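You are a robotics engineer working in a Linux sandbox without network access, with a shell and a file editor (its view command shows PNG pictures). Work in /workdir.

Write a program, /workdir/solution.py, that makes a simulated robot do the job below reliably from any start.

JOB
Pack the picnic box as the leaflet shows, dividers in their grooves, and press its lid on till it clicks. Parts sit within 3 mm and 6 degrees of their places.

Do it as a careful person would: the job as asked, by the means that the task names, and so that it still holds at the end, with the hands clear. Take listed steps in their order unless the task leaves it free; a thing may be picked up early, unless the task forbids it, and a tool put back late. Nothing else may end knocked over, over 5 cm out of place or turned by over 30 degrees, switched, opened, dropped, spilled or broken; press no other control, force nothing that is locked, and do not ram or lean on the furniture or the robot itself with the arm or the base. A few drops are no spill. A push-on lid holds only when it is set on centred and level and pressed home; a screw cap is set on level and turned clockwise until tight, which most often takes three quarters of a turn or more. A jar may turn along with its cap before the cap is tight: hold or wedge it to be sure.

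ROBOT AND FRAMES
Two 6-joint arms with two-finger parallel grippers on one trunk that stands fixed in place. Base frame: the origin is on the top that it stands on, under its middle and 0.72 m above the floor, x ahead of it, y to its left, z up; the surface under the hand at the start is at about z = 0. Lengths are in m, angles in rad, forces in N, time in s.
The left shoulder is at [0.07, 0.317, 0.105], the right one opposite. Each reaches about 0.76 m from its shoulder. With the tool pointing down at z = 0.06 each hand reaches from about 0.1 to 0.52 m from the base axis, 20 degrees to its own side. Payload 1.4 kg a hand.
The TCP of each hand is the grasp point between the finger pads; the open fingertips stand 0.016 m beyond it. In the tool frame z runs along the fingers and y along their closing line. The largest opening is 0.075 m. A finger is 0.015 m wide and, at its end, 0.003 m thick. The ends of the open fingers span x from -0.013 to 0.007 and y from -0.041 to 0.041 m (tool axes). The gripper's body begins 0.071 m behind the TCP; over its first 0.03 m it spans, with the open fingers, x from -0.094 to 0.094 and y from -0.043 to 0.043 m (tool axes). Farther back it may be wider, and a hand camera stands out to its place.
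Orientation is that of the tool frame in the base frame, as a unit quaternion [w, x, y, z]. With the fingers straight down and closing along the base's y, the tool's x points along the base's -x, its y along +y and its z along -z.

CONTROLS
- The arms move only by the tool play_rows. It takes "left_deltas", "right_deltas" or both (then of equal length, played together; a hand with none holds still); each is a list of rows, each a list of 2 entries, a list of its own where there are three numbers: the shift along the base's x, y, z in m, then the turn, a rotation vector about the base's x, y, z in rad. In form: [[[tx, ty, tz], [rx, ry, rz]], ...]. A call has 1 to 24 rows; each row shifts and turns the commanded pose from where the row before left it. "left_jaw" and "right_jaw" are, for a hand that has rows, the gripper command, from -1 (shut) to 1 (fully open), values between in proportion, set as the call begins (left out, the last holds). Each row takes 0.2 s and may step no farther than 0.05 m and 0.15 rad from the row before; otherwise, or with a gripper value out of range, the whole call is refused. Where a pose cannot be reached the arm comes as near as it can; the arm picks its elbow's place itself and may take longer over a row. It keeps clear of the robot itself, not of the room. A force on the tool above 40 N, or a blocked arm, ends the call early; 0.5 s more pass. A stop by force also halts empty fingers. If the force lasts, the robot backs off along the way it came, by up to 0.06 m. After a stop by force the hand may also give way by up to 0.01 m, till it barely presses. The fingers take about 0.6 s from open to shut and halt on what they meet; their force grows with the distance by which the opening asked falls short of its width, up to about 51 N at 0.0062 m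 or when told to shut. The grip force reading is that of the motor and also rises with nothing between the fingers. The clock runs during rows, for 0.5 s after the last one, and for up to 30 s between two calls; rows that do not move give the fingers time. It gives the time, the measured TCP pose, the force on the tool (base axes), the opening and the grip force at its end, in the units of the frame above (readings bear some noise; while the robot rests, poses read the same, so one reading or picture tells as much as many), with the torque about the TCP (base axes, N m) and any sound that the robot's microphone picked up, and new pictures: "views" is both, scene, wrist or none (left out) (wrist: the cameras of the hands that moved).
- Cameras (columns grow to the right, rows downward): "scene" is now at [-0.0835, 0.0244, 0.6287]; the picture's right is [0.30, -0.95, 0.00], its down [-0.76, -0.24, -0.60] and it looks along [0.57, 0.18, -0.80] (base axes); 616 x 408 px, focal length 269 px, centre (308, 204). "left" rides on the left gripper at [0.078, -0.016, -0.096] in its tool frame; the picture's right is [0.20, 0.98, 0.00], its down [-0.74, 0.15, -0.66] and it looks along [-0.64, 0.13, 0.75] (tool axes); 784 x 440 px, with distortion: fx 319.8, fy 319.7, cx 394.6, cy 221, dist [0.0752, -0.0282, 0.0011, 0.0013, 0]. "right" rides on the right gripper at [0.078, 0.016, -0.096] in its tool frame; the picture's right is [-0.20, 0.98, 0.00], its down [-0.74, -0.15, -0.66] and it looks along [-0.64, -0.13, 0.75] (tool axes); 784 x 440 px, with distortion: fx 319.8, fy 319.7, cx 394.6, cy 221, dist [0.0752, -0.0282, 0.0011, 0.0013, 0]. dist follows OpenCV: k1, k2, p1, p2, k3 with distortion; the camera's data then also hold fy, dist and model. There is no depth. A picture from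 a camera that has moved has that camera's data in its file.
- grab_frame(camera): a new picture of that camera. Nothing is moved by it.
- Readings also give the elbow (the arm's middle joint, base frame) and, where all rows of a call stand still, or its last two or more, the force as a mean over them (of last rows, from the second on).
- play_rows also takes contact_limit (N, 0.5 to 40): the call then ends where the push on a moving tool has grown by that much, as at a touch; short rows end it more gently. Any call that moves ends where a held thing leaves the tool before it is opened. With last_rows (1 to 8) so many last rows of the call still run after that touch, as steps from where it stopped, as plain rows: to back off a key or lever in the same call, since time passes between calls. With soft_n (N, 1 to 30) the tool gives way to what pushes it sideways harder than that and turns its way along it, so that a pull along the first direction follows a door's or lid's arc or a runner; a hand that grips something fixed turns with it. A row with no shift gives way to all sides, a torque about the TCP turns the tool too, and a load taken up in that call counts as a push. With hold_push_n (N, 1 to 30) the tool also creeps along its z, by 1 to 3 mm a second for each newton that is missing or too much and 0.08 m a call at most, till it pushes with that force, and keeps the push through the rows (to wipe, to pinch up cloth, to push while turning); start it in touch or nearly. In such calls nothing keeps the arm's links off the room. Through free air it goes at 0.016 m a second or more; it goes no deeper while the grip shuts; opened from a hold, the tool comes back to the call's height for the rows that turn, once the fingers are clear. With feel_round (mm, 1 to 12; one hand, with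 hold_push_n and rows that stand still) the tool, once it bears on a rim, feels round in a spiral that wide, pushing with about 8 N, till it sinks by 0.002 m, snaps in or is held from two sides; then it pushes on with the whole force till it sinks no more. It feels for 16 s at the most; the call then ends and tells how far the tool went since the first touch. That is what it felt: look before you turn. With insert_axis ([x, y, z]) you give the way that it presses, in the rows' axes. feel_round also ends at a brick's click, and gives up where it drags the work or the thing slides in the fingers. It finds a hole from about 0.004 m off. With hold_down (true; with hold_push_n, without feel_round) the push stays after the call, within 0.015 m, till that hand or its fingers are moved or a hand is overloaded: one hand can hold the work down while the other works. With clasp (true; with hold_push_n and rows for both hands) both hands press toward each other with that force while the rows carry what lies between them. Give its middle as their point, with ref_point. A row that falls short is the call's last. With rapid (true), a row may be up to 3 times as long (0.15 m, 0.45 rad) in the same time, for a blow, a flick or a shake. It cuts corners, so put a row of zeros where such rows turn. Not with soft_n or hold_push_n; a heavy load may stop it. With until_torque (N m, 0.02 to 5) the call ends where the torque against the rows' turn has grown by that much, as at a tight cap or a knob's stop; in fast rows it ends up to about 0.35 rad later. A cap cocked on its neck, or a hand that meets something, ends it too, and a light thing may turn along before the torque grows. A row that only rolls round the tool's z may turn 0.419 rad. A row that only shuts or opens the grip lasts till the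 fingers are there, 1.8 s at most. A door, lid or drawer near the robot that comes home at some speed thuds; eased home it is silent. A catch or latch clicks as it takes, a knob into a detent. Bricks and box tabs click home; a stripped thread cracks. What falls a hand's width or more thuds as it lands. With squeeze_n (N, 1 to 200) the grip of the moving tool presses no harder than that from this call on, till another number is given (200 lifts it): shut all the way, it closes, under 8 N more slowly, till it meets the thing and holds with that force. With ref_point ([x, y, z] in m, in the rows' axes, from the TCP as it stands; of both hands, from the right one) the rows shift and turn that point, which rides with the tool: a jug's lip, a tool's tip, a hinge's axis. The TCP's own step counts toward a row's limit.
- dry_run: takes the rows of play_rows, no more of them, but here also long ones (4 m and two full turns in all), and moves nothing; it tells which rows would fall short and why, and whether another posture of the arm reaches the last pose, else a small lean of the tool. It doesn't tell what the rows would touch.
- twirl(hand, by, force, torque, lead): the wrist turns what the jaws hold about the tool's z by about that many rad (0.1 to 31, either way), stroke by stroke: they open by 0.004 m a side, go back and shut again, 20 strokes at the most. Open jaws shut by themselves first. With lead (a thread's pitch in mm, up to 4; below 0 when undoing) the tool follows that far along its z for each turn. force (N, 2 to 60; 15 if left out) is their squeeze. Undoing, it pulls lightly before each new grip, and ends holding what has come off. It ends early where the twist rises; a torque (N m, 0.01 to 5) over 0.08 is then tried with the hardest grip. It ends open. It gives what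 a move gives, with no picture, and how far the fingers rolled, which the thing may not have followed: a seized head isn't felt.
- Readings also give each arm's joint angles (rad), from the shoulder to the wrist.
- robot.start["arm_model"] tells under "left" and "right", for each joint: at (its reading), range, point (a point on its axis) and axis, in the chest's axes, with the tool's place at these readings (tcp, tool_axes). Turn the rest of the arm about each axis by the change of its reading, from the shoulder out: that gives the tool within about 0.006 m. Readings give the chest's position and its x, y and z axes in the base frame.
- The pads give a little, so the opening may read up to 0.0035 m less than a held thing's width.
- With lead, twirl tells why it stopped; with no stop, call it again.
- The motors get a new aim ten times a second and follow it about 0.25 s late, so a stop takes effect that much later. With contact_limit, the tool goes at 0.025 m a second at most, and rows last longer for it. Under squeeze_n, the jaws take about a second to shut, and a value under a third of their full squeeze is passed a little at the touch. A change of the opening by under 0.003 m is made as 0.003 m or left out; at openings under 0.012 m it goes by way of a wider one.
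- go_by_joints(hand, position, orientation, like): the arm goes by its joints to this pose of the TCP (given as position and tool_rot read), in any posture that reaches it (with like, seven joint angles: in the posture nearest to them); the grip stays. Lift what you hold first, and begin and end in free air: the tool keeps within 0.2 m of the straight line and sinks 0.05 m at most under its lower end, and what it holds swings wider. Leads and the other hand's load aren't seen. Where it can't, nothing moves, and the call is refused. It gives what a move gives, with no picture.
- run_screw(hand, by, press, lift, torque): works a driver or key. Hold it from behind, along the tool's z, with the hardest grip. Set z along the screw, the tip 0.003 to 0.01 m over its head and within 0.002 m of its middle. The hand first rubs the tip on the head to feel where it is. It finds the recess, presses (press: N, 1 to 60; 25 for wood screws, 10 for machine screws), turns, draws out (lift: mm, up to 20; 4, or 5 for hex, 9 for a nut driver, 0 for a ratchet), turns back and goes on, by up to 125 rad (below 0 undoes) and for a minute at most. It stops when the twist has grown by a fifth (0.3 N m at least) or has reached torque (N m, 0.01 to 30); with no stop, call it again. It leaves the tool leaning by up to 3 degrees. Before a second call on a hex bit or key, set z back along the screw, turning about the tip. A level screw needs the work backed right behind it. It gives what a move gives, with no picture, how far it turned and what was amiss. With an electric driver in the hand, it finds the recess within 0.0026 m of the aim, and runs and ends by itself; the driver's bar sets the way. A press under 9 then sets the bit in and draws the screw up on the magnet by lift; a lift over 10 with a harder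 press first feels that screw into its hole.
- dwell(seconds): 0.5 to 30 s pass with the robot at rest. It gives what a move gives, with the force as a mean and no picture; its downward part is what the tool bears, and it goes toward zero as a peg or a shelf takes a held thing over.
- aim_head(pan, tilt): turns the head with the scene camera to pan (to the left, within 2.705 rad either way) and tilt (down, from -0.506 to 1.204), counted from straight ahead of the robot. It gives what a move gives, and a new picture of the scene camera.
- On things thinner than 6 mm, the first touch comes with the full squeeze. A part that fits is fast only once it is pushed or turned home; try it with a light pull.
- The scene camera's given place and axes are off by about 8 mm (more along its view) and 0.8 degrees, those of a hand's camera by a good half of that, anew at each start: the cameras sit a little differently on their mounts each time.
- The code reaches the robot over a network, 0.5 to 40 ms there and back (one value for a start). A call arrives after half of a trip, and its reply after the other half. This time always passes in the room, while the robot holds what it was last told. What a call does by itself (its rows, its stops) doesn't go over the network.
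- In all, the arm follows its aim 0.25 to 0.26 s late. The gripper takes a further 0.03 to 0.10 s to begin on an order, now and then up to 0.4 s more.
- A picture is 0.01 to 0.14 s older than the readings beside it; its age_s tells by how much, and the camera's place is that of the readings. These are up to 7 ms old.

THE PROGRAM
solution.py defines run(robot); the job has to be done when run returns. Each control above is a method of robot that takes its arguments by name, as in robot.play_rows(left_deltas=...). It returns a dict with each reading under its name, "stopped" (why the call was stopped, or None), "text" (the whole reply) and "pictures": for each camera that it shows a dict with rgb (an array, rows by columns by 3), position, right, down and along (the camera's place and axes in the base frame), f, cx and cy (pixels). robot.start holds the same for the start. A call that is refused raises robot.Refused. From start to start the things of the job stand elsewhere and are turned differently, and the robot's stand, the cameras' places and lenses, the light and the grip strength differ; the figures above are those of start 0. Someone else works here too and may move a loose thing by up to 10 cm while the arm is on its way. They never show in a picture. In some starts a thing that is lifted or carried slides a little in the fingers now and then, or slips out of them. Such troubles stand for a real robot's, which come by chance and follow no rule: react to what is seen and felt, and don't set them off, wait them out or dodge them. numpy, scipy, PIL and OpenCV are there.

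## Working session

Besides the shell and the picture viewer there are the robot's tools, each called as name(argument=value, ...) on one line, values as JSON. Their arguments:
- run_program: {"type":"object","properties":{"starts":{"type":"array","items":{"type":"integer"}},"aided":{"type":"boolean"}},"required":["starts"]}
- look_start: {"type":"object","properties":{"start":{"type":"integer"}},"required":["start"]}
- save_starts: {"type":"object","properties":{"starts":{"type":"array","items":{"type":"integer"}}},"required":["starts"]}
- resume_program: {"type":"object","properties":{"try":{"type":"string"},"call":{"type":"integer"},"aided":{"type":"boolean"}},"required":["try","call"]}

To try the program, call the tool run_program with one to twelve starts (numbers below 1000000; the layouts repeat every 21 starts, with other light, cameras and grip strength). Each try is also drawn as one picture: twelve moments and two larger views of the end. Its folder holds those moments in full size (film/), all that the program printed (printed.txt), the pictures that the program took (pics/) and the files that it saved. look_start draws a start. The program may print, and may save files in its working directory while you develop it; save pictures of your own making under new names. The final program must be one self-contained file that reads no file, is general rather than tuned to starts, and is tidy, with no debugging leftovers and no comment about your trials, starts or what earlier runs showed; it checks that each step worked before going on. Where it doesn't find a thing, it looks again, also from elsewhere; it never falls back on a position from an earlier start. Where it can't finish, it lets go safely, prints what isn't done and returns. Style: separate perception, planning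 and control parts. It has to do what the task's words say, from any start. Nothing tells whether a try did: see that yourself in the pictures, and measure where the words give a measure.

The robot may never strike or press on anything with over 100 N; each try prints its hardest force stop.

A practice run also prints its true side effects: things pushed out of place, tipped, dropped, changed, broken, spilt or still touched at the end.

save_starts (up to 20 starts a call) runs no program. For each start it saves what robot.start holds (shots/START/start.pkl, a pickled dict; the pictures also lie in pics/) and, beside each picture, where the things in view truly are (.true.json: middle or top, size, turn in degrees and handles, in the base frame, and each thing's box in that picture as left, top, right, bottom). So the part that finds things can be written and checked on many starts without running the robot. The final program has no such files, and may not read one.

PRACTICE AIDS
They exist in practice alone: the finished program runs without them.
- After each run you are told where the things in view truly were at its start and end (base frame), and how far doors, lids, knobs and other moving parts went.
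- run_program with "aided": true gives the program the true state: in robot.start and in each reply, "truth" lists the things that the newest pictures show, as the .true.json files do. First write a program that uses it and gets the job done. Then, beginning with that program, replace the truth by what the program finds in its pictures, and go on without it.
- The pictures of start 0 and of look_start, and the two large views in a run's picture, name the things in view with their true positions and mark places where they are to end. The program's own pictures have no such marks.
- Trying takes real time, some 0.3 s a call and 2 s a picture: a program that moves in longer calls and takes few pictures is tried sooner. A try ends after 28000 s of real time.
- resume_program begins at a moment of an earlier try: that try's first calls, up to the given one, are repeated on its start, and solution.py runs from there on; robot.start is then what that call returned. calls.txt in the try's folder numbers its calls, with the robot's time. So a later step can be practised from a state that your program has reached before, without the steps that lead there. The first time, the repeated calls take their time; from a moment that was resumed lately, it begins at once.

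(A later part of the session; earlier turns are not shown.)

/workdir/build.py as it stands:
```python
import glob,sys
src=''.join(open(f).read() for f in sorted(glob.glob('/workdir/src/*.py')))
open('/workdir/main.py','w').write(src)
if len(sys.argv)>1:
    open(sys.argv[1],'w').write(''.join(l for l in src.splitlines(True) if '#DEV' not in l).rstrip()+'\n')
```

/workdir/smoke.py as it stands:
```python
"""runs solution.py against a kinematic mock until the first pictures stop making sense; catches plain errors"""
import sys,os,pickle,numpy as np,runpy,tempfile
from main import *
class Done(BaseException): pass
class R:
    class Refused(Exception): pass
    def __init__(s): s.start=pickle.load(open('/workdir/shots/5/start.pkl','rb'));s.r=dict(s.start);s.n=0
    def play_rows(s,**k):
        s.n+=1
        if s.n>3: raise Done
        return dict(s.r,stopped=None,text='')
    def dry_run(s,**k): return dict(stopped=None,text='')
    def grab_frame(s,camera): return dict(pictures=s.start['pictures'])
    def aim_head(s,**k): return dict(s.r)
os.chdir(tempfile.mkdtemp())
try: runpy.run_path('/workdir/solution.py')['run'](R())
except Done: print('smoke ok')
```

View /workdir/v/a.png

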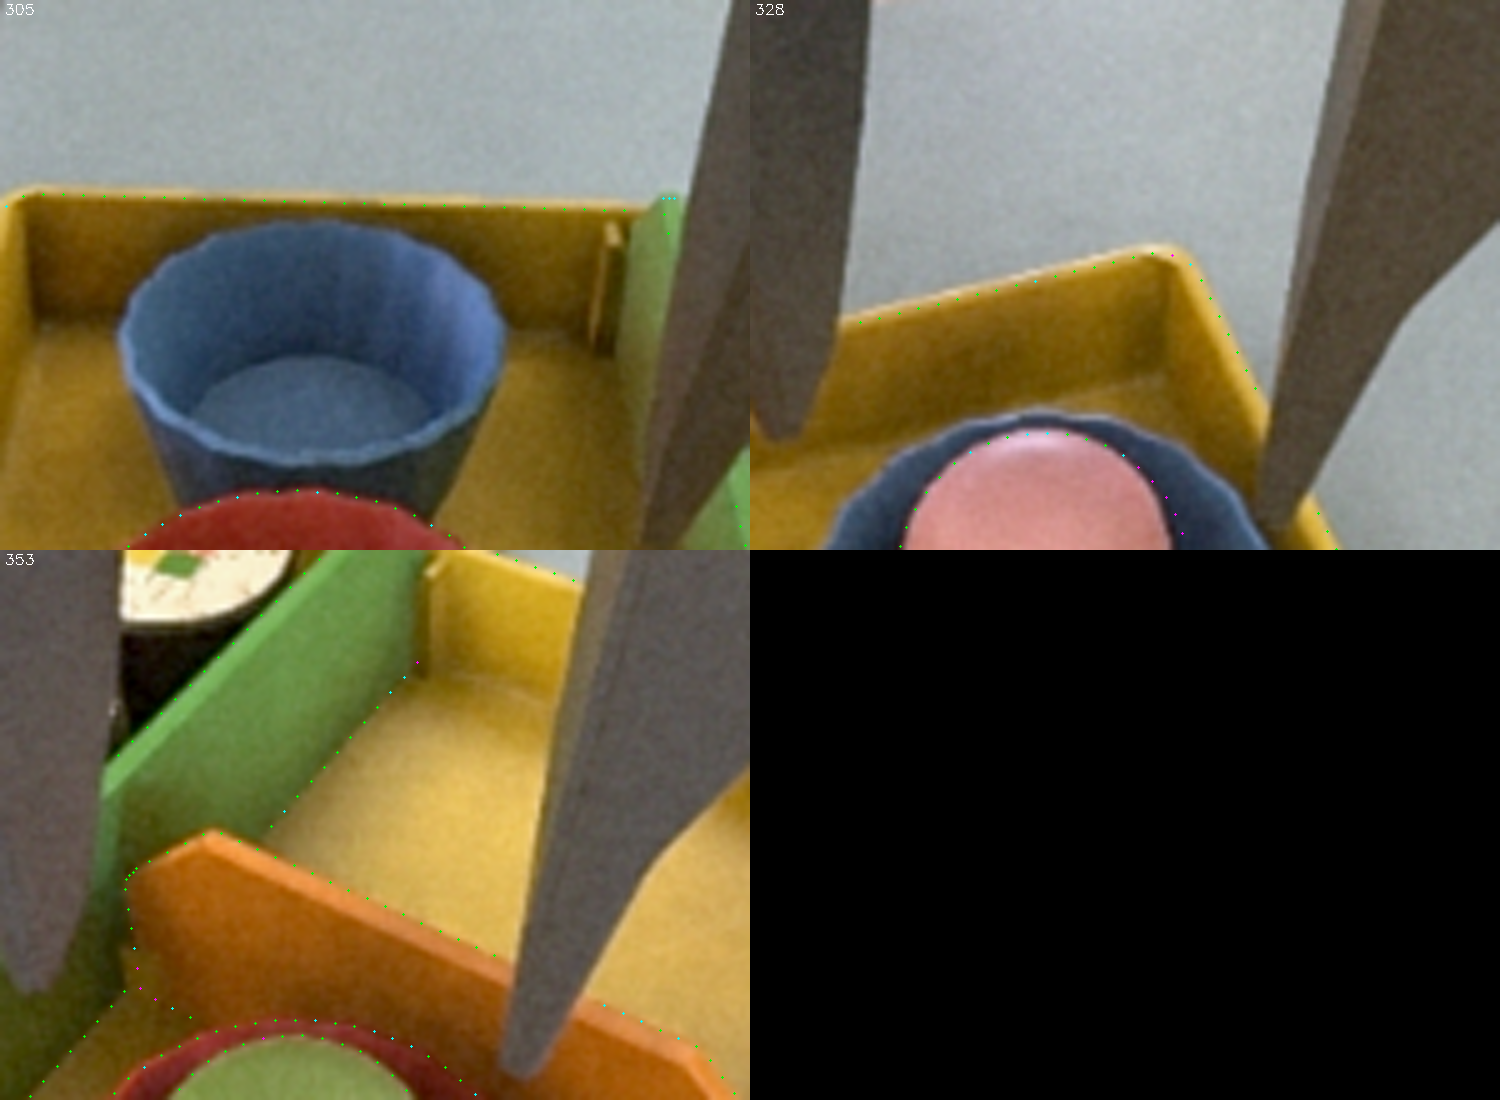

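```bash
cd /workdir && ls && wc -l src/*.py && cat sol_rec.py && python3 build.py && timeout 500 python3 smoke.py 2>&1 | tail -20
```

```text
__pycache__
a.py
b.py
ba0.py
build.py
col.py
crop.py
dev.py
e.py
e.txt
fin.py
fing.py
fit0.py
held.py
jt.py
jw.py
lag.py
lag2.py
ld.py
lg.py
lg.sh
main.py
mont.py
pics
pk.py
probe.py
rd.py
rec.py
rect.py
rel.py
replay.py
runs
rv.py
shots
smoke.py
snap.py
sol_rec.py
solution.py
src
src_bak1
start0
sub.py
t_fing.py
t_fing2.py
t_log.py
t_plan.py
t_scene.py
tr.py
tune.py
v
viz.py
zm.py
zoom.py
    91 src/a_geom.py
   256 src/b_parts.py
   269 src/c_image.py
   649 src/d_scene.py
   364 src/e_plan.py
   569 src/f_control.py
  2198 total
import sys; sys.path.insert(0,'/workdir')
import rec
def run(robot): rec.run(robot)
smoke ok
```

```bash
cd /workdir && cat src/f_control.py
```

```text
# ======================================================================================
# Control: moving an arm
# ======================================================================================

class Setback(Exception):
    """A step did not work out and has to be begun again."""


class Arm:
    """Moves one hand, and passes on to the scene what the robot reports."""

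    STRIDE, SWING, ROWS = 0.04, 0.14, 24
    STICTION = np.array([6, 7, 12, 10, 7, 6]) * 1e-3    # how far a joint's aim may stray before it follows
    SETTLING = (2.2, -1.6, 1.05, -0.5, 0)

    def __init__(self, robot, planner, hand):
        self.robot, self.planner, self.scene, self.hand = robot, planner, planner.scene, hand
        self.command, self.settled = hand.reading, 1
        self.snapped = False    # whether the lid has been heard to snap on while this hand held it

    def _length(self, step):
        return max(norm(step[:3]) / self.STRIDE, norm(step[3:]) / self.SWING)

    def _falls_short(self, reply):
        return any(key.startswith(self.hand.name + " hand") for key in reply)

    def play(self, *readings, still=0, opening=None, **options):
        """Lead the arm through readings, a row or more for each."""
        name, rows = self.hand.name, []
        for start, end in zip((self.command, *readings), readings):
            step = step_between(start, end)
            count = int(self._length(step)) + 1
            rows += [(step / count).reshape(2, 3).tolist()] * count
        rows += [[[0, 0, 0], [0, 0, 0]]] * still
        if opening is not None:
            options[name + "_jaw"] = float(np.clip(2 * opening / OPEN - 1, -1, 1))
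        for first in range(0, len(rows), self.ROWS):
            try:
                reply = self.robot.play_rows(**{name + "_deltas": rows[first:first + self.ROWS]}, **options)
            except self.robot.Refused as refusal:
                self.resume()
                raise Setback(str(refusal))
            self.scene.read(reply)
            self.snapped |= self.hand.held is self.scene.lid and any(word in reply.get("heard", "") for word in ("snap", "click"))
            log("HEARD", reply["heard"]) if "heard" in reply else 0  #DEV
            short = self._falls_short(reply)
            if readings and (short or "force" in (reply["stopped"] or "")):
                self.planner.barred.append((self.hand, self.hand.truth(readings[-1])))
            if short or reply["stopped"]:
                log("STOP", reply["stopped"], [(k, v) for k, v in reply.items() if " hand" in k])  #DEV
                self.resume()
                raise Setback(reply["stopped"] or "the arm does not reach there")
        self.command = readings[-1] if readings else self.command

    def resume(self):
        """Go on from where the tool has got to."""
        self.command, self.settled = self.hand.reading, 0

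    def _reading_for(self, pose):
        reading = self.hand.reading_for(pose)
        if self.hand.linkage.joints(reading)[2] < Linkage.BEND + 0.08:
            self.planner.barred.append((self.hand, pose))
            raise Setback("the arm would be overstretched")
        return reading

    def _rocked(self, reading, amount):
        """A reading with every joint rocked a little, in the way that shifts the fingertips least."""
        linkage = self.hand.linkage
        joints = linkage.joints(reading)
        ways = np.array(list(itertools.product((1,), *[(1, -1)] * 4, (1,)))) * self.STICTION
        way = ways[norm((linkage.tool(joints + ways) - linkage.tool(joints))[:, :3, 3]).argmin()]
        rocked = (joints + amount * way).clip(np.minimum(linkage.LOW, joints), np.maximum(linkage.HIGH, joints))
        return linkage.tool(rocked) @ inverse(linkage.tool(joints)) @ reading

    def slide(self, *poses, settle=True, **options):
        """Go straight through true poses. Rocking the joints on the way keeps their friction from holding them back."""
        way = [self.command]
        for pose in poses:
            start, step = way[-1], step_between(way[-1], self._reading_for(pose))
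            count = max(int(max(norm(step[:3]) / (9 * MM), norm(step[3:]) / 0.07)) + 1, min(len(poses), 2))
            way += [stepped(start, step * k / count) for k in range(1, count + 1)]
        amounts = [1.6 * (-1) ** k for k in range(len(way) - 2, 0, -1)] + list(self.SETTLING if settle else [0])
        self.play(*map(self._rocked, way[1:] + way[-1:] * len(self.SETTLING), amounts), **options)
        lag = step_between(self.command, self.hand.reading)
        log("   slide", lag * 1e3, self.hand.force)  #DEV
        if settle and (norm(lag[:3]) < 2.5 * MM or self.settled == 0):
            self.settled += 1
            self.command = stepped(self.command, lag / min(self.settled, 6))

    def miss(self, pose, lever=25 * MM):
        """How far the worst of the points within a lever's length of the pads is from where it should be."""
        step = step_between(self.hand.pose @ shift(*BITE), pose @ shift(*BITE))
        return max(norm(step[:3]), lever * norm(step[3:]))

    def steer(self, goal, tolerance, lever=25 * MM, rounds=3, watch=(), **options):
        """Slide to a goal, which each look refines, until the tool is seen within the tolerance of it."""
        for _ in range(rounds):
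            self.slide(goal(), **options)
            self.look(*watch)
            log("   miss", step_between(self.hand.pose, goal()) * 1e3)  #DEV
            if self.miss(goal(), lever) < tolerance:
                return
        if self.miss(goal(), lever) > tolerance + 3 * MM:
            raise Setback("the hand does not get where it should")

    def lowest(self, pose):
        """The height of the lowest point of the gripper, or of what it holds, at a tool pose."""
        return carry(pose, load_points(self.hand))[:, 2].min()

    def above(self, pose):
        """A pose raised clear of everything on the table, with the wrist bent no further than it can."""
        linkage = self.hand.linkage
        reading = self.hand.reading_for(raised(self.hand, pose, max(self.planner.cruise() - self.lowest(pose), 0)))
        joints = linkage.joints(reading)
        eased = np.r_[joints[:3], joints.clip(linkage.LOW + 0.03, linkage.HIGH - 0.03)[3:]]
        return self.hand.truth(linkage.tool(eased) @ inverse(linkage.tool(joints)) @ reading)

    def rise(self):
        if self.lowest(self.hand.pose) < self.planner.cruise() - 8 * MM:
            self.slide(self.above(self.hand.pose), settle=False)
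        if self.lowest(self.hand.pose) < self.planner.cruise() - 14 * MM:
            self.resume()
            self.slide(self.above(self.hand.pose))

    def reaches(self, *poses):
        """Ask the robot whether it would travel to a true pose and slide on to others; if not, the last is barred."""
        self.rise()
        readings = [self.hand.reading_for(pose) for pose in poses]
        way = [self.command, *self.planner.route(self.hand, self.hand.reading, readings[0])[5::5], *readings[1:]]
        rows = [step_between(start, end).reshape(2, 3).tolist() for start, end in zip(way, way[1:])]
        reply = self.robot.dry_run(**{self.hand.name + "_deltas": rows})
        if self._falls_short(reply):
            log("BARRED", reply["text"][:130])  #DEV
            self.planner.barred.append((self.hand, poses[-1]))
        return not self._falls_short(reply)

    def travel(self, pose, opening=None):
        """Go over everything on the table to a true pose."""
        self.rise()
        way, kept = self.planner.route(self.hand, self.hand.reading, self._reading_for(pose)), [self.command]
        for reading, after in zip(way[1:], way[2:]):
            turned = abs(self.hand.linkage.joints(after) - self.hand.linkage.joints(kept[-1]))[:3].max()
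            if self._length(step_between(kept[-1], after)) >= 1 or turned > self.SWING:
                kept.append(reading)
        self.play(*kept[1:], way[-1], still=2, opening=opening)
        log("   travel", step_between(self.hand.pose, pose) * 1e3)  #DEV

    def look(self, *watch):
        """Take a picture, which has to show the watched things."""
        self.scene.observe(self.hand.name, self.robot.grab_frame(camera=self.hand.name)["pictures"][self.hand.name])
        self.expect(*watch)

    def expect(self, *things):
        for thing in things:
            if not self.scene.shows(thing):
                if thing is not self.hand.held:
                    self.scene.lose(thing)
                raise Setback("the %s is not where it was" % thing.kind.name)

    def work_jaws(self, *readings, **order):
        """Give the fingers an order and time; food that gives in them is easily reported as gone, so that is ignored."""
        with contextlib.suppress(Setback):
            self.play(*readings, still=not readings, **order)

    def close(self, width, squeeze):
        """Shut the fingers on something of a width, with a force or else till it is slightly dented; tells if they hold it."""
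        if squeeze:
            self.play(still=1, opening=0, squeeze_n=squeeze)
            return self.holds(width)
        start, force = self.hand.width, 1
        for tries_left in range(4, -1, -1):
            self.work_jaws(shift(z=0.2 * MM) @ self.command, self.command, opening=0, squeeze_n=force)
            dent = width - self.hand.width
            log(" nip", "%.1f" % ((start - width) * 1e3), force, "%.1f" % (dent * 1e3), self.hand.grip)  #DEV
            if dent > width / 3:
                return False
            if (1.5 * MM < dent < 4.6 * MM and self.hand.grip < 3.5) or not tries_left:
                break
            force = min(self.hand.grip + 0.6, 3) if dent < 0 and self.hand.grip > 1.3 else 1
            self.work_jaws(opening=max(start, width + RUN_UPS[0]), squeeze_n=200)
        self.work_jaws(opening=self.hand.width + 0.2 * MM, squeeze_n=200)
        return dent > 1.5 * MM or self.holds(width)

    def holds(self, width):
        """Whether the fingers bear on something of about this width."""
        forces = [self.hand.grip]
        while np.mean(forces) < 1.2 and len(forces) < 3:
            self.work_jaws()
            forces.append(self.hand.grip)
        log(" holds", self.hand.width * 1e3, width * 1e3, forces)  #DEV
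        return np.mean(forces) > 0.5 and 0.5 * width < self.hand.width < 1.2 * width + 3 * MM


# ======================================================================================
# Control: the job
# ======================================================================================

class Packer:
    """Packs the parts one by one, and checks each step by sight or touch."""

    ATTEMPTS = 12

    def __init__(self, robot):
        self.robot, self.scene = robot, Scene(robot.start)
        self.planner = Planner(self.scene)
        self.arms = {hand: Arm(robot, self.planner, hand) for hand in self.planner.hands}
        self.attempts, self.placings = Counter(), Counter()
        self.reviews, self.reviewed = 0, False
        self.since = 0      # the count of pictures when the last review began
        self.move, self.unseen = None, 0
        self.gaze = robot.start["head pan, tilt"]

    @property
    def closed(self):
        return any(arm.snapped for arm in self.arms.values())

    def run(self):
        self.scene.observe("scene", self.robot.start["pictures"]["scene"])
        self.finish()

    def finish(self):
        while (thing := self.upcoming()) and self.attempts[thing] < self.ATTEMPTS:
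            checkpoint(self, thing)  #DEV
            self.attempts[thing] += 1
            try:
                self.advance(thing)
            except Setback as setback:
                print("Setback with the %s: %s" % (thing.kind.name, setback))
                log("SETBACK", setback)  #DEV
        self.withdraw()
        undone = [t.kind.name for t in self.scene.parts if not t.packed or self.planner.misfit(t) > 1]
        undone += ["lid"] * (not self.closed)
        print("Not done: " + ", ".join(undone) if undone else "The box is packed and its lid has clicked home.")

    def leeway(self, thing):
        """The share of the tolerance that a part may use up: little at first, more once it has been set right."""
        return max(min(0.5 + 0.17 * self.placings[thing], 1.2), 0.95 * (self.reviews > 0))

    def upcoming(self):
        """The thing to deal with next; the box itself stands for a look at it from both sides."""
        scene = self.scene
        held = [hand.held for hand in self.arms if hand.held]
        if held or self.closed:
            return None if self.closed else held[0]
        part = self.planner.next_part()
        if not scene.box.sure or not (part or self.reviewed):
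            return scene.box
        return part or scene.lid

    def advance(self, thing):
        """Bring a thing one stage nearer to where it belongs."""
        self.steady()
        if thing is self.scene.box:
            return self.review()
        self.locate(self.scene.box)
        if not isinstance(thing.parent, Hand):
            self.locate(thing)
            packable = thing.parent is self.scene.box and thing.kind is not LID
            if packable and (self.verified(thing) or not self.mendable(thing)):
                log("PACKED", thing.kind.name, "%.2f" % self.planner.misfit(thing))  #DEV
                thing.packed = True
                return
            self.pick(thing)
            self.reviewed &= thing.kind is LID or self.reviews > 2
        self.scene.focus, arm = thing, self.arms[thing.parent]
        if self.move.spot is not None or self.unseen > 1 or not self.planner.set_down(arm.hand, self.planner.delivery(thing), self.move.width):
            self.set_aside(arm)
        elif thing.kind in DIVIDERS:
            self.insert(arm)
        elif thing.kind is LID:
            self.cover(arm)
        else:
            self.put(arm, lambda: self.planner.delivery(thing), self.scene.box)

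    def steady(self):
        """Make sure that what should be in a hand still is, and that both hands are clear of the table's things."""
        for hand, arm in self.arms.items():
            if hand.held:
                arm.play(still=3)
            if hand.held and not arm.holds(hand.girth):
                arm.look()
                if not self.scene.shows(hand.held) or hand.held.kind.squeeze:
                    print("The %s has slipped out of the fingers." % hand.held.kind.name)
                    self.scene.lose(hand.held)
                    arm.play(still=2, opening=min(hand.girth + 20 * MM, OPEN))
            arm.rise()

    def withdraw(self):
        """Set down whatever is still held, and draw both hands back."""
        for hand, arm in self.arms.items():
            steps = [] if self.closed else [self.steady, lambda: hand.held and self.set_aside(arm)]
            for step in steps + [lambda: hand.held and self.lower(arm), lambda: arm.travel(self.planner.parking(hand))]:
                with contextlib.suppress(Setback):
                    step()

    # ---- looking ----------------------------------------------------------------------

    def overview(self, sideways=0.0, down=0.0):
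        reply = self.robot.aim_head(pan=self.gaze[0] + sideways, tilt=min(self.gaze[1] + down, 1.2))
        self.scene.read(reply)
        self.scene.observe("scene", reply["pictures"]["scene"])

    def make_way(self, arm, point):
        """Draw the other arm back if it stands near a point."""
        for other in self.arms.values():
            if other is not arm and self.planner.crowds(other.hand, arm.hand, point):
                other.travel(self.planner.parking(other.hand, point))

    def inspect(self, point, across=np.zeros(3), distance=0.07):
        """Look at a point with the hand that reaches it best, across a direction if one is given."""
        for _ in range(12):
            hand, pose = self.planner.viewpoint(point, across, distance)
            arm = self.arms[hand]
            self.make_way(arm, point)
            if arm.reaches(pose):
                break
        else:
            raise Setback("no hand gets a view of it")
        arm.travel(pose, opening=None if hand.held or hand.width > 20 * MM else OPEN)
        arm.look()
        return arm

    def review(self):
        """Look at the box from its long side and its short side, and note which parts are still in their places."""
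        box = self.scene.box
        self.locate(box)
        packed, self.since = [thing for thing in self.scene.parts if thing.packed], self.scene.count
        for thing in packed:
            thing.packed = not thing.kind.small
        try:
            for axis in (0, 1) if packed else (1,):
                self.inspect(box.middle, box.pose[:3, axis], 0.09)
        finally:
            for thing in packed:
                thing.packed = thing.seen > self.since and self.planner.misfit(thing) < 0.95
        self.reviewed = len(packed) == len(self.scene.parts)
        self.reviews += self.reviewed
        log("REVIEW", " ".join("%.2f" % self.planner.misfit(t) + "?" * (t.seen <= self.since) for t in packed))  #DEV

    def mendable(self, thing):
        """Whether a part that is off its place can be taken out again."""
        return self.attempts[thing] < self.ATTEMPTS - 2 and self.planner.choose(thing) is not None

    def verified(self, thing):
        """Whether a part in the box is in its place; if that is in doubt, it is looked at from two sides."""
        for axis in (0, 1):
            if thing.seen <= self.since or self.leeway(thing) < self.planner.misfit(thing) < 3:
                self.inspect(thing.middle, thing.pose[:3, axis] if thing.kind in DIVIDERS else self.scene.box.pose[:3, axis])
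        if thing.lost:
            raise Setback("it is not where it was put")
        return self.planner.misfit(thing) <= self.leeway(thing)

    def lookouts(self, thing):
        """Look ever more widely for a thing, pausing after each look."""
        yield
        if thing.parent:
            yield self.inspect(thing.middle, thing.pose[:3, 0])
        yield self.overview()
        if thing.known:
            yield self.inspect(thing.middle, distance=0.1)
        for hand, arm in self.arms.items():
            arm.travel(self.planner.parking(hand))
        for sideways, down in ((0, 0), (0.5, -0.15), (-0.6, 0), (0, 0.25)):
            yield self.overview(sideways, down)
        for point in self.planner.beats(thing):
            with contextlib.suppress(Setback):
                self.inspect(point, distance=0.1)
            yield

    def locate(self, thing):
        """Find a thing and confirm it from close by."""
        self.scene.focus = thing
        for _ in self.lookouts(thing):
            if not thing.lost and not thing.sure:
                count = self.scene.count
                for axis in (0, 1):
                    if not thing.sure:
                        self.inspect(thing.middle, np.zeros(3) if thing.kind.small and not axis else thing.pose[:3, axis])
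                if thing.seen > count:
                    thing.sure = True
                else:
                    self.scene.refute(thing)
                    if thing.kind.small and self.planner.next_part() is not thing:
                        raise Setback("it was something else")
            if not thing.lost:
                return
        self.scene.phantoms.clear()
        self.scene.unsearched[:] = 1
        self.attempts[thing] += self.ATTEMPTS // 3
        raise Setback("the %s is not to be found" % thing.kind.name)

    # ---- taking -----------------------------------------------------------------------

    def approach(self, thing):
        """Hover over a thing, ready for the best grip on it as it is seen from there."""
        prefer = None
        for _ in range(40):
            thing.reconsider()
            move = self.planner.choose(thing, prefer)
            if move is None:
                break
            arm, pose = self.arms[move.hand], thing.pose @ move.tool
            if prefer and prefer[0] is arm.hand and arm.miss(arm.above(pose), 0.06) < 25 * MM:
                if arm.reaches(arm.above(pose), pose):
                    return arm, move
                continue
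            log("pick", thing.kind.name, move.hand.name, np.array(move.cost) * (1, 1e3), thing.middle * 1e3, "tilt %.0f" % (np.arccos(-(thing.pose @ move.tool)[2, 2]) / DEG), move.spot is None)  #DEV
            self.make_way(arm, thing.middle)
            if arm.reaches(arm.above(pose), pose):
                arm.travel(arm.above(pose), move.opening - 7 * MM * (not thing.kind.squeeze))
                arm.look(thing)
                prefer = move.hand, pose
        self.planner.barred.clear()
        thing.sure = False
        raise Setback("no grip reaches it")

    def pick(self, thing):
        arm, move = self.approach(thing)
        height = carry(thing.pose, thing.kind.points)[:, 2].max() + 7 * MM - arm.lowest(thing.pose @ move.tool)
        arm.steer(lambda: raised(arm.hand, thing.pose @ move.tool, np.clip(height, 10 * MM, 40 * MM)), 3 * MM,
                  watch=[thing], opening=move.opening)
        if thing.reconsider():
            raise Setback("it lies the other way round")
        arm.steer(lambda: thing.pose @ move.tool, 1.8 * MM)
        if not arm.close(move.width, thing.kind.squeeze):
            arm.play(still=3, opening=move.opening, squeeze_n=200)
            self.scene.lose(thing)
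            raise Setback("the fingers did not close on it")
        self.scene.take(arm.hand, thing, inverse(move.tool), move.width)
        self.move, self.unseen = move, 0
        arm.rise()

    # ---- setting down -----------------------------------------------------------------

    def bring(self, arm, target, parent):
        """Carry the held thing to above a target; gives a function for the tool's pose there, and the room it has."""
        thing = arm.hand.held

        def goal(offset=np.eye(4)):
            return target() @ choice[0] @ offset @ inverse(thing.local)

        self.make_way(arm, target()[:3, 3])
        while choice := self.planner.set_down(arm.hand, target(), self.move.width):
            if arm.reaches(arm.above(goal()), goal()):
                break
        else:
            raise Setback("it cannot be set down as it is held")
        log("bring room", choice[1] * 1e3)  #DEV
        arm.travel(arm.above(goal()))
        arm.look(*[parent] * bool(parent))
        if not self.scene.shows(thing) and self.unseen < 2:
            self.unseen += 1
            raise Setback("it is not seen in the fingers")
        return goal, choice[1]

    def release(self, arm, parent, opening):
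        thing = arm.hand.held
        arm.play(still=2, opening=max(opening, arm.hand.width + 3.2 * MM))
        self.scene.leave(arm.hand, parent, self.planner.place(thing)[2, 3] if parent else self.scene.level(thing.middle))
        self.placings[thing] += parent is not None
        arm.rise()
        if thing.kind in DIVIDERS:
            arm = self.inspect(thing.middle, thing.pose[:3, 0])
        else:
            arm.look()
        arm.expect(thing)
        log("DONE", thing.kind.name, "%.2f" % self.planner.misfit(thing), self.planner.error(thing))  #DEV

    def put(self, arm, target, parent):
        goal, room = self.bring(arm, target, parent)
        if parent is None and not self.planner.vacant(arm.hand.held, target()):
            raise Setback("something lies on the spot")
        if parent:
            arm.steer(lambda: shift(z=35 * MM) @ goal(), 1.2 * MM, watch=[parent])
        arm.steer(goal, (1.2 if parent else 2.5) * MM, rounds=2)
        self.release(arm, parent, min(self.move.width + 2 * np.clip(room, 1.2 * MM, 6 * MM), OPEN))

    def set_aside(self, arm):
        """Set the held thing down on a free spot, to be taken again in a better grip."""
        spot, hand = self.move.spot, arm.hand
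        if spot is None or not self.planner.vacant(hand.held, spot) or not self.planner.set_down(hand, spot, self.move.width):
            spot = self.move.spot = self.planner.refuge(hand, self.move.width)
        if spot is None:
            raise Setback("there is no free spot for it")
        self.put(arm, lambda: spot, None)

    def lower(self, arm):
        """Lower the held thing where it is until it touches, and let go."""
        with contextlib.suppress(Setback):
            arm.slide(shift(z=-arm.lowest(arm.hand.pose)) @ arm.hand.pose, settle=False, contact_limit=4)
        self.release(arm, None, OPEN)

    def square(self, arm):
        """Press the held divider on the box's floor in a light grip, so that it sits square in the fingers."""
        thing, box = arm.hand.held, self.scene.box
        ratings = [self.planner.set_down(arm.hand, pose, self.move.width) for pose in self.planner.stands(thing)]
        side = np.argmin([rating[2] if rating else np.inf for rating in ratings])
        goal, _ = self.bring(arm, lambda: self.planner.stands(thing)[side], box)
        arm.steer(lambda: goal(shift(z=14 * MM)), 2 * MM, watch=[box])
        arm.slide(goal(shift(z=-3 * MM)), settle=False, opening=0, squeeze_n=5)
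        arm.close(self.move.width, thing.kind.squeeze)
        arm.look()
        self.scene.seat(arm.hand, FLOOR)
        log("   seated", twist_of(arm.hand.held.local @ self.move.tool) * 1e3, arm.hand.force)  #DEV

    def insert(self, arm):
        """Feel the far end into its groove and push it home along the box, then feel the near end down into its own."""
        thing, box = arm.hand.held, self.scene.box
        self.square(arm)
        goal, _ = self.bring(arm, lambda: self.planner.place(thing), box)
        half, near = thing.kind.half[0], -np.sign((goal() @ thing.local)[:3, 0] @ box.pose[:3, :2].sum(1))

        def stage(height, back, dip=7, far_side=0, near_side=0):
            """The tool's pose for the near end's height, the far end's dip and either end's sidestep, in mm."""
            end = shift(near * half)
            slant = turn(2, near * (near_side - far_side) * MM / half / 2) @ turn(1, -near * dip * MM / half / 2)
            return goal(shift(near * back * MM, near_side * MM, height * MM) @ end @ slant @ inverse(end))

        def offset():
            """How far the divider's middle is from its place, back towards the near end and up."""
            there = inverse(goal() @ thing.local) @ thing.pose
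            return near * there[0, 3], there[2, 3]

        arm.steer(lambda: stage(34, 9), 1.5 * MM, half, watch=[box, thing])
        arm.steer(lambda: stage(25, 9), 0.9 * MM, half)
        for sway, home in ((1.2, 2.2), (2, 2.8), (3, 3.4)):
            first = 5 if thing.kind is LONG_DIVIDER else 7.5
            ways = zip((first, first - 1, first - 2, first - 3, first - 4, 0, -1), sway * np.array([0, 1, -1, 1, -1, 0.4, 0]))
            arm.slide(*[stage(25, back, 7, side, side / 2) for back, side in ways])
            self.scene.jostle()
            arm.look()
            log("   home", np.array(offset()) * 1e3, self.planner.error(thing))  #DEV
            if offset()[0] < home * MM:
                break
        else:
            raise Setback("it has not found its first groove")
        arm.steer(lambda: stage(24, -0.6, 5), 0.9 * MM, half, rounds=2)
        ways = zip((22, 21, 20, 19, 18, 15), (0, 1.2, -1.2, 1.8, -1.8, 0))
        arm.slide(*[stage(height, -0.5, 2, 0, side) for height, side in ways])
        for _ in range(2):
            self.scene.jostle()
            arm.look()
            log("   in", np.array(offset()) * 1e3, self.planner.error(thing), arm.hand.force)  #DEV
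            if arm.hand.force[2] > 6 and offset()[1] > 9 * MM:
                raise Setback("it has not found its second groove")
            arm.slide(stage(-1, 0, 0))
        self.release(arm, box, 15 * MM)

    def cover(self, arm):
        """Set the lid on, centred and level, and press it ever harder until it snaps."""
        lid, box = arm.hand.held, self.scene.box
        goal, _ = self.bring(arm, lambda: self.planner.place(lid), box)
        arm.steer(lambda: goal(shift(z=24 * MM)), 1.5 * MM, 0.1, watch=[box])
        arm.steer(lambda: goal(shift(z=13 * MM)), 1 * MM, 0.1)
        seat = goal()
        arm.slide(shift(z=2 * MM) @ seat)
        for depth in range(3, 28, 4):
            if not arm.snapped and arm.hand.force[2] < 28:
                arm.play(arm.hand.reading_for(shift(z=-depth * MM) @ seat), still=2)
                log("   press", depth, arm.hand.force)  #DEV
        arm.slide(seat, settle=False)
        if not arm.snapped:
            self.scene.jostle()
            raise Setback("it has not snapped on")
        self.release(arm, box, self.move.width + 16 * MM)


def run(robot):
    Packer(robot).run()
```

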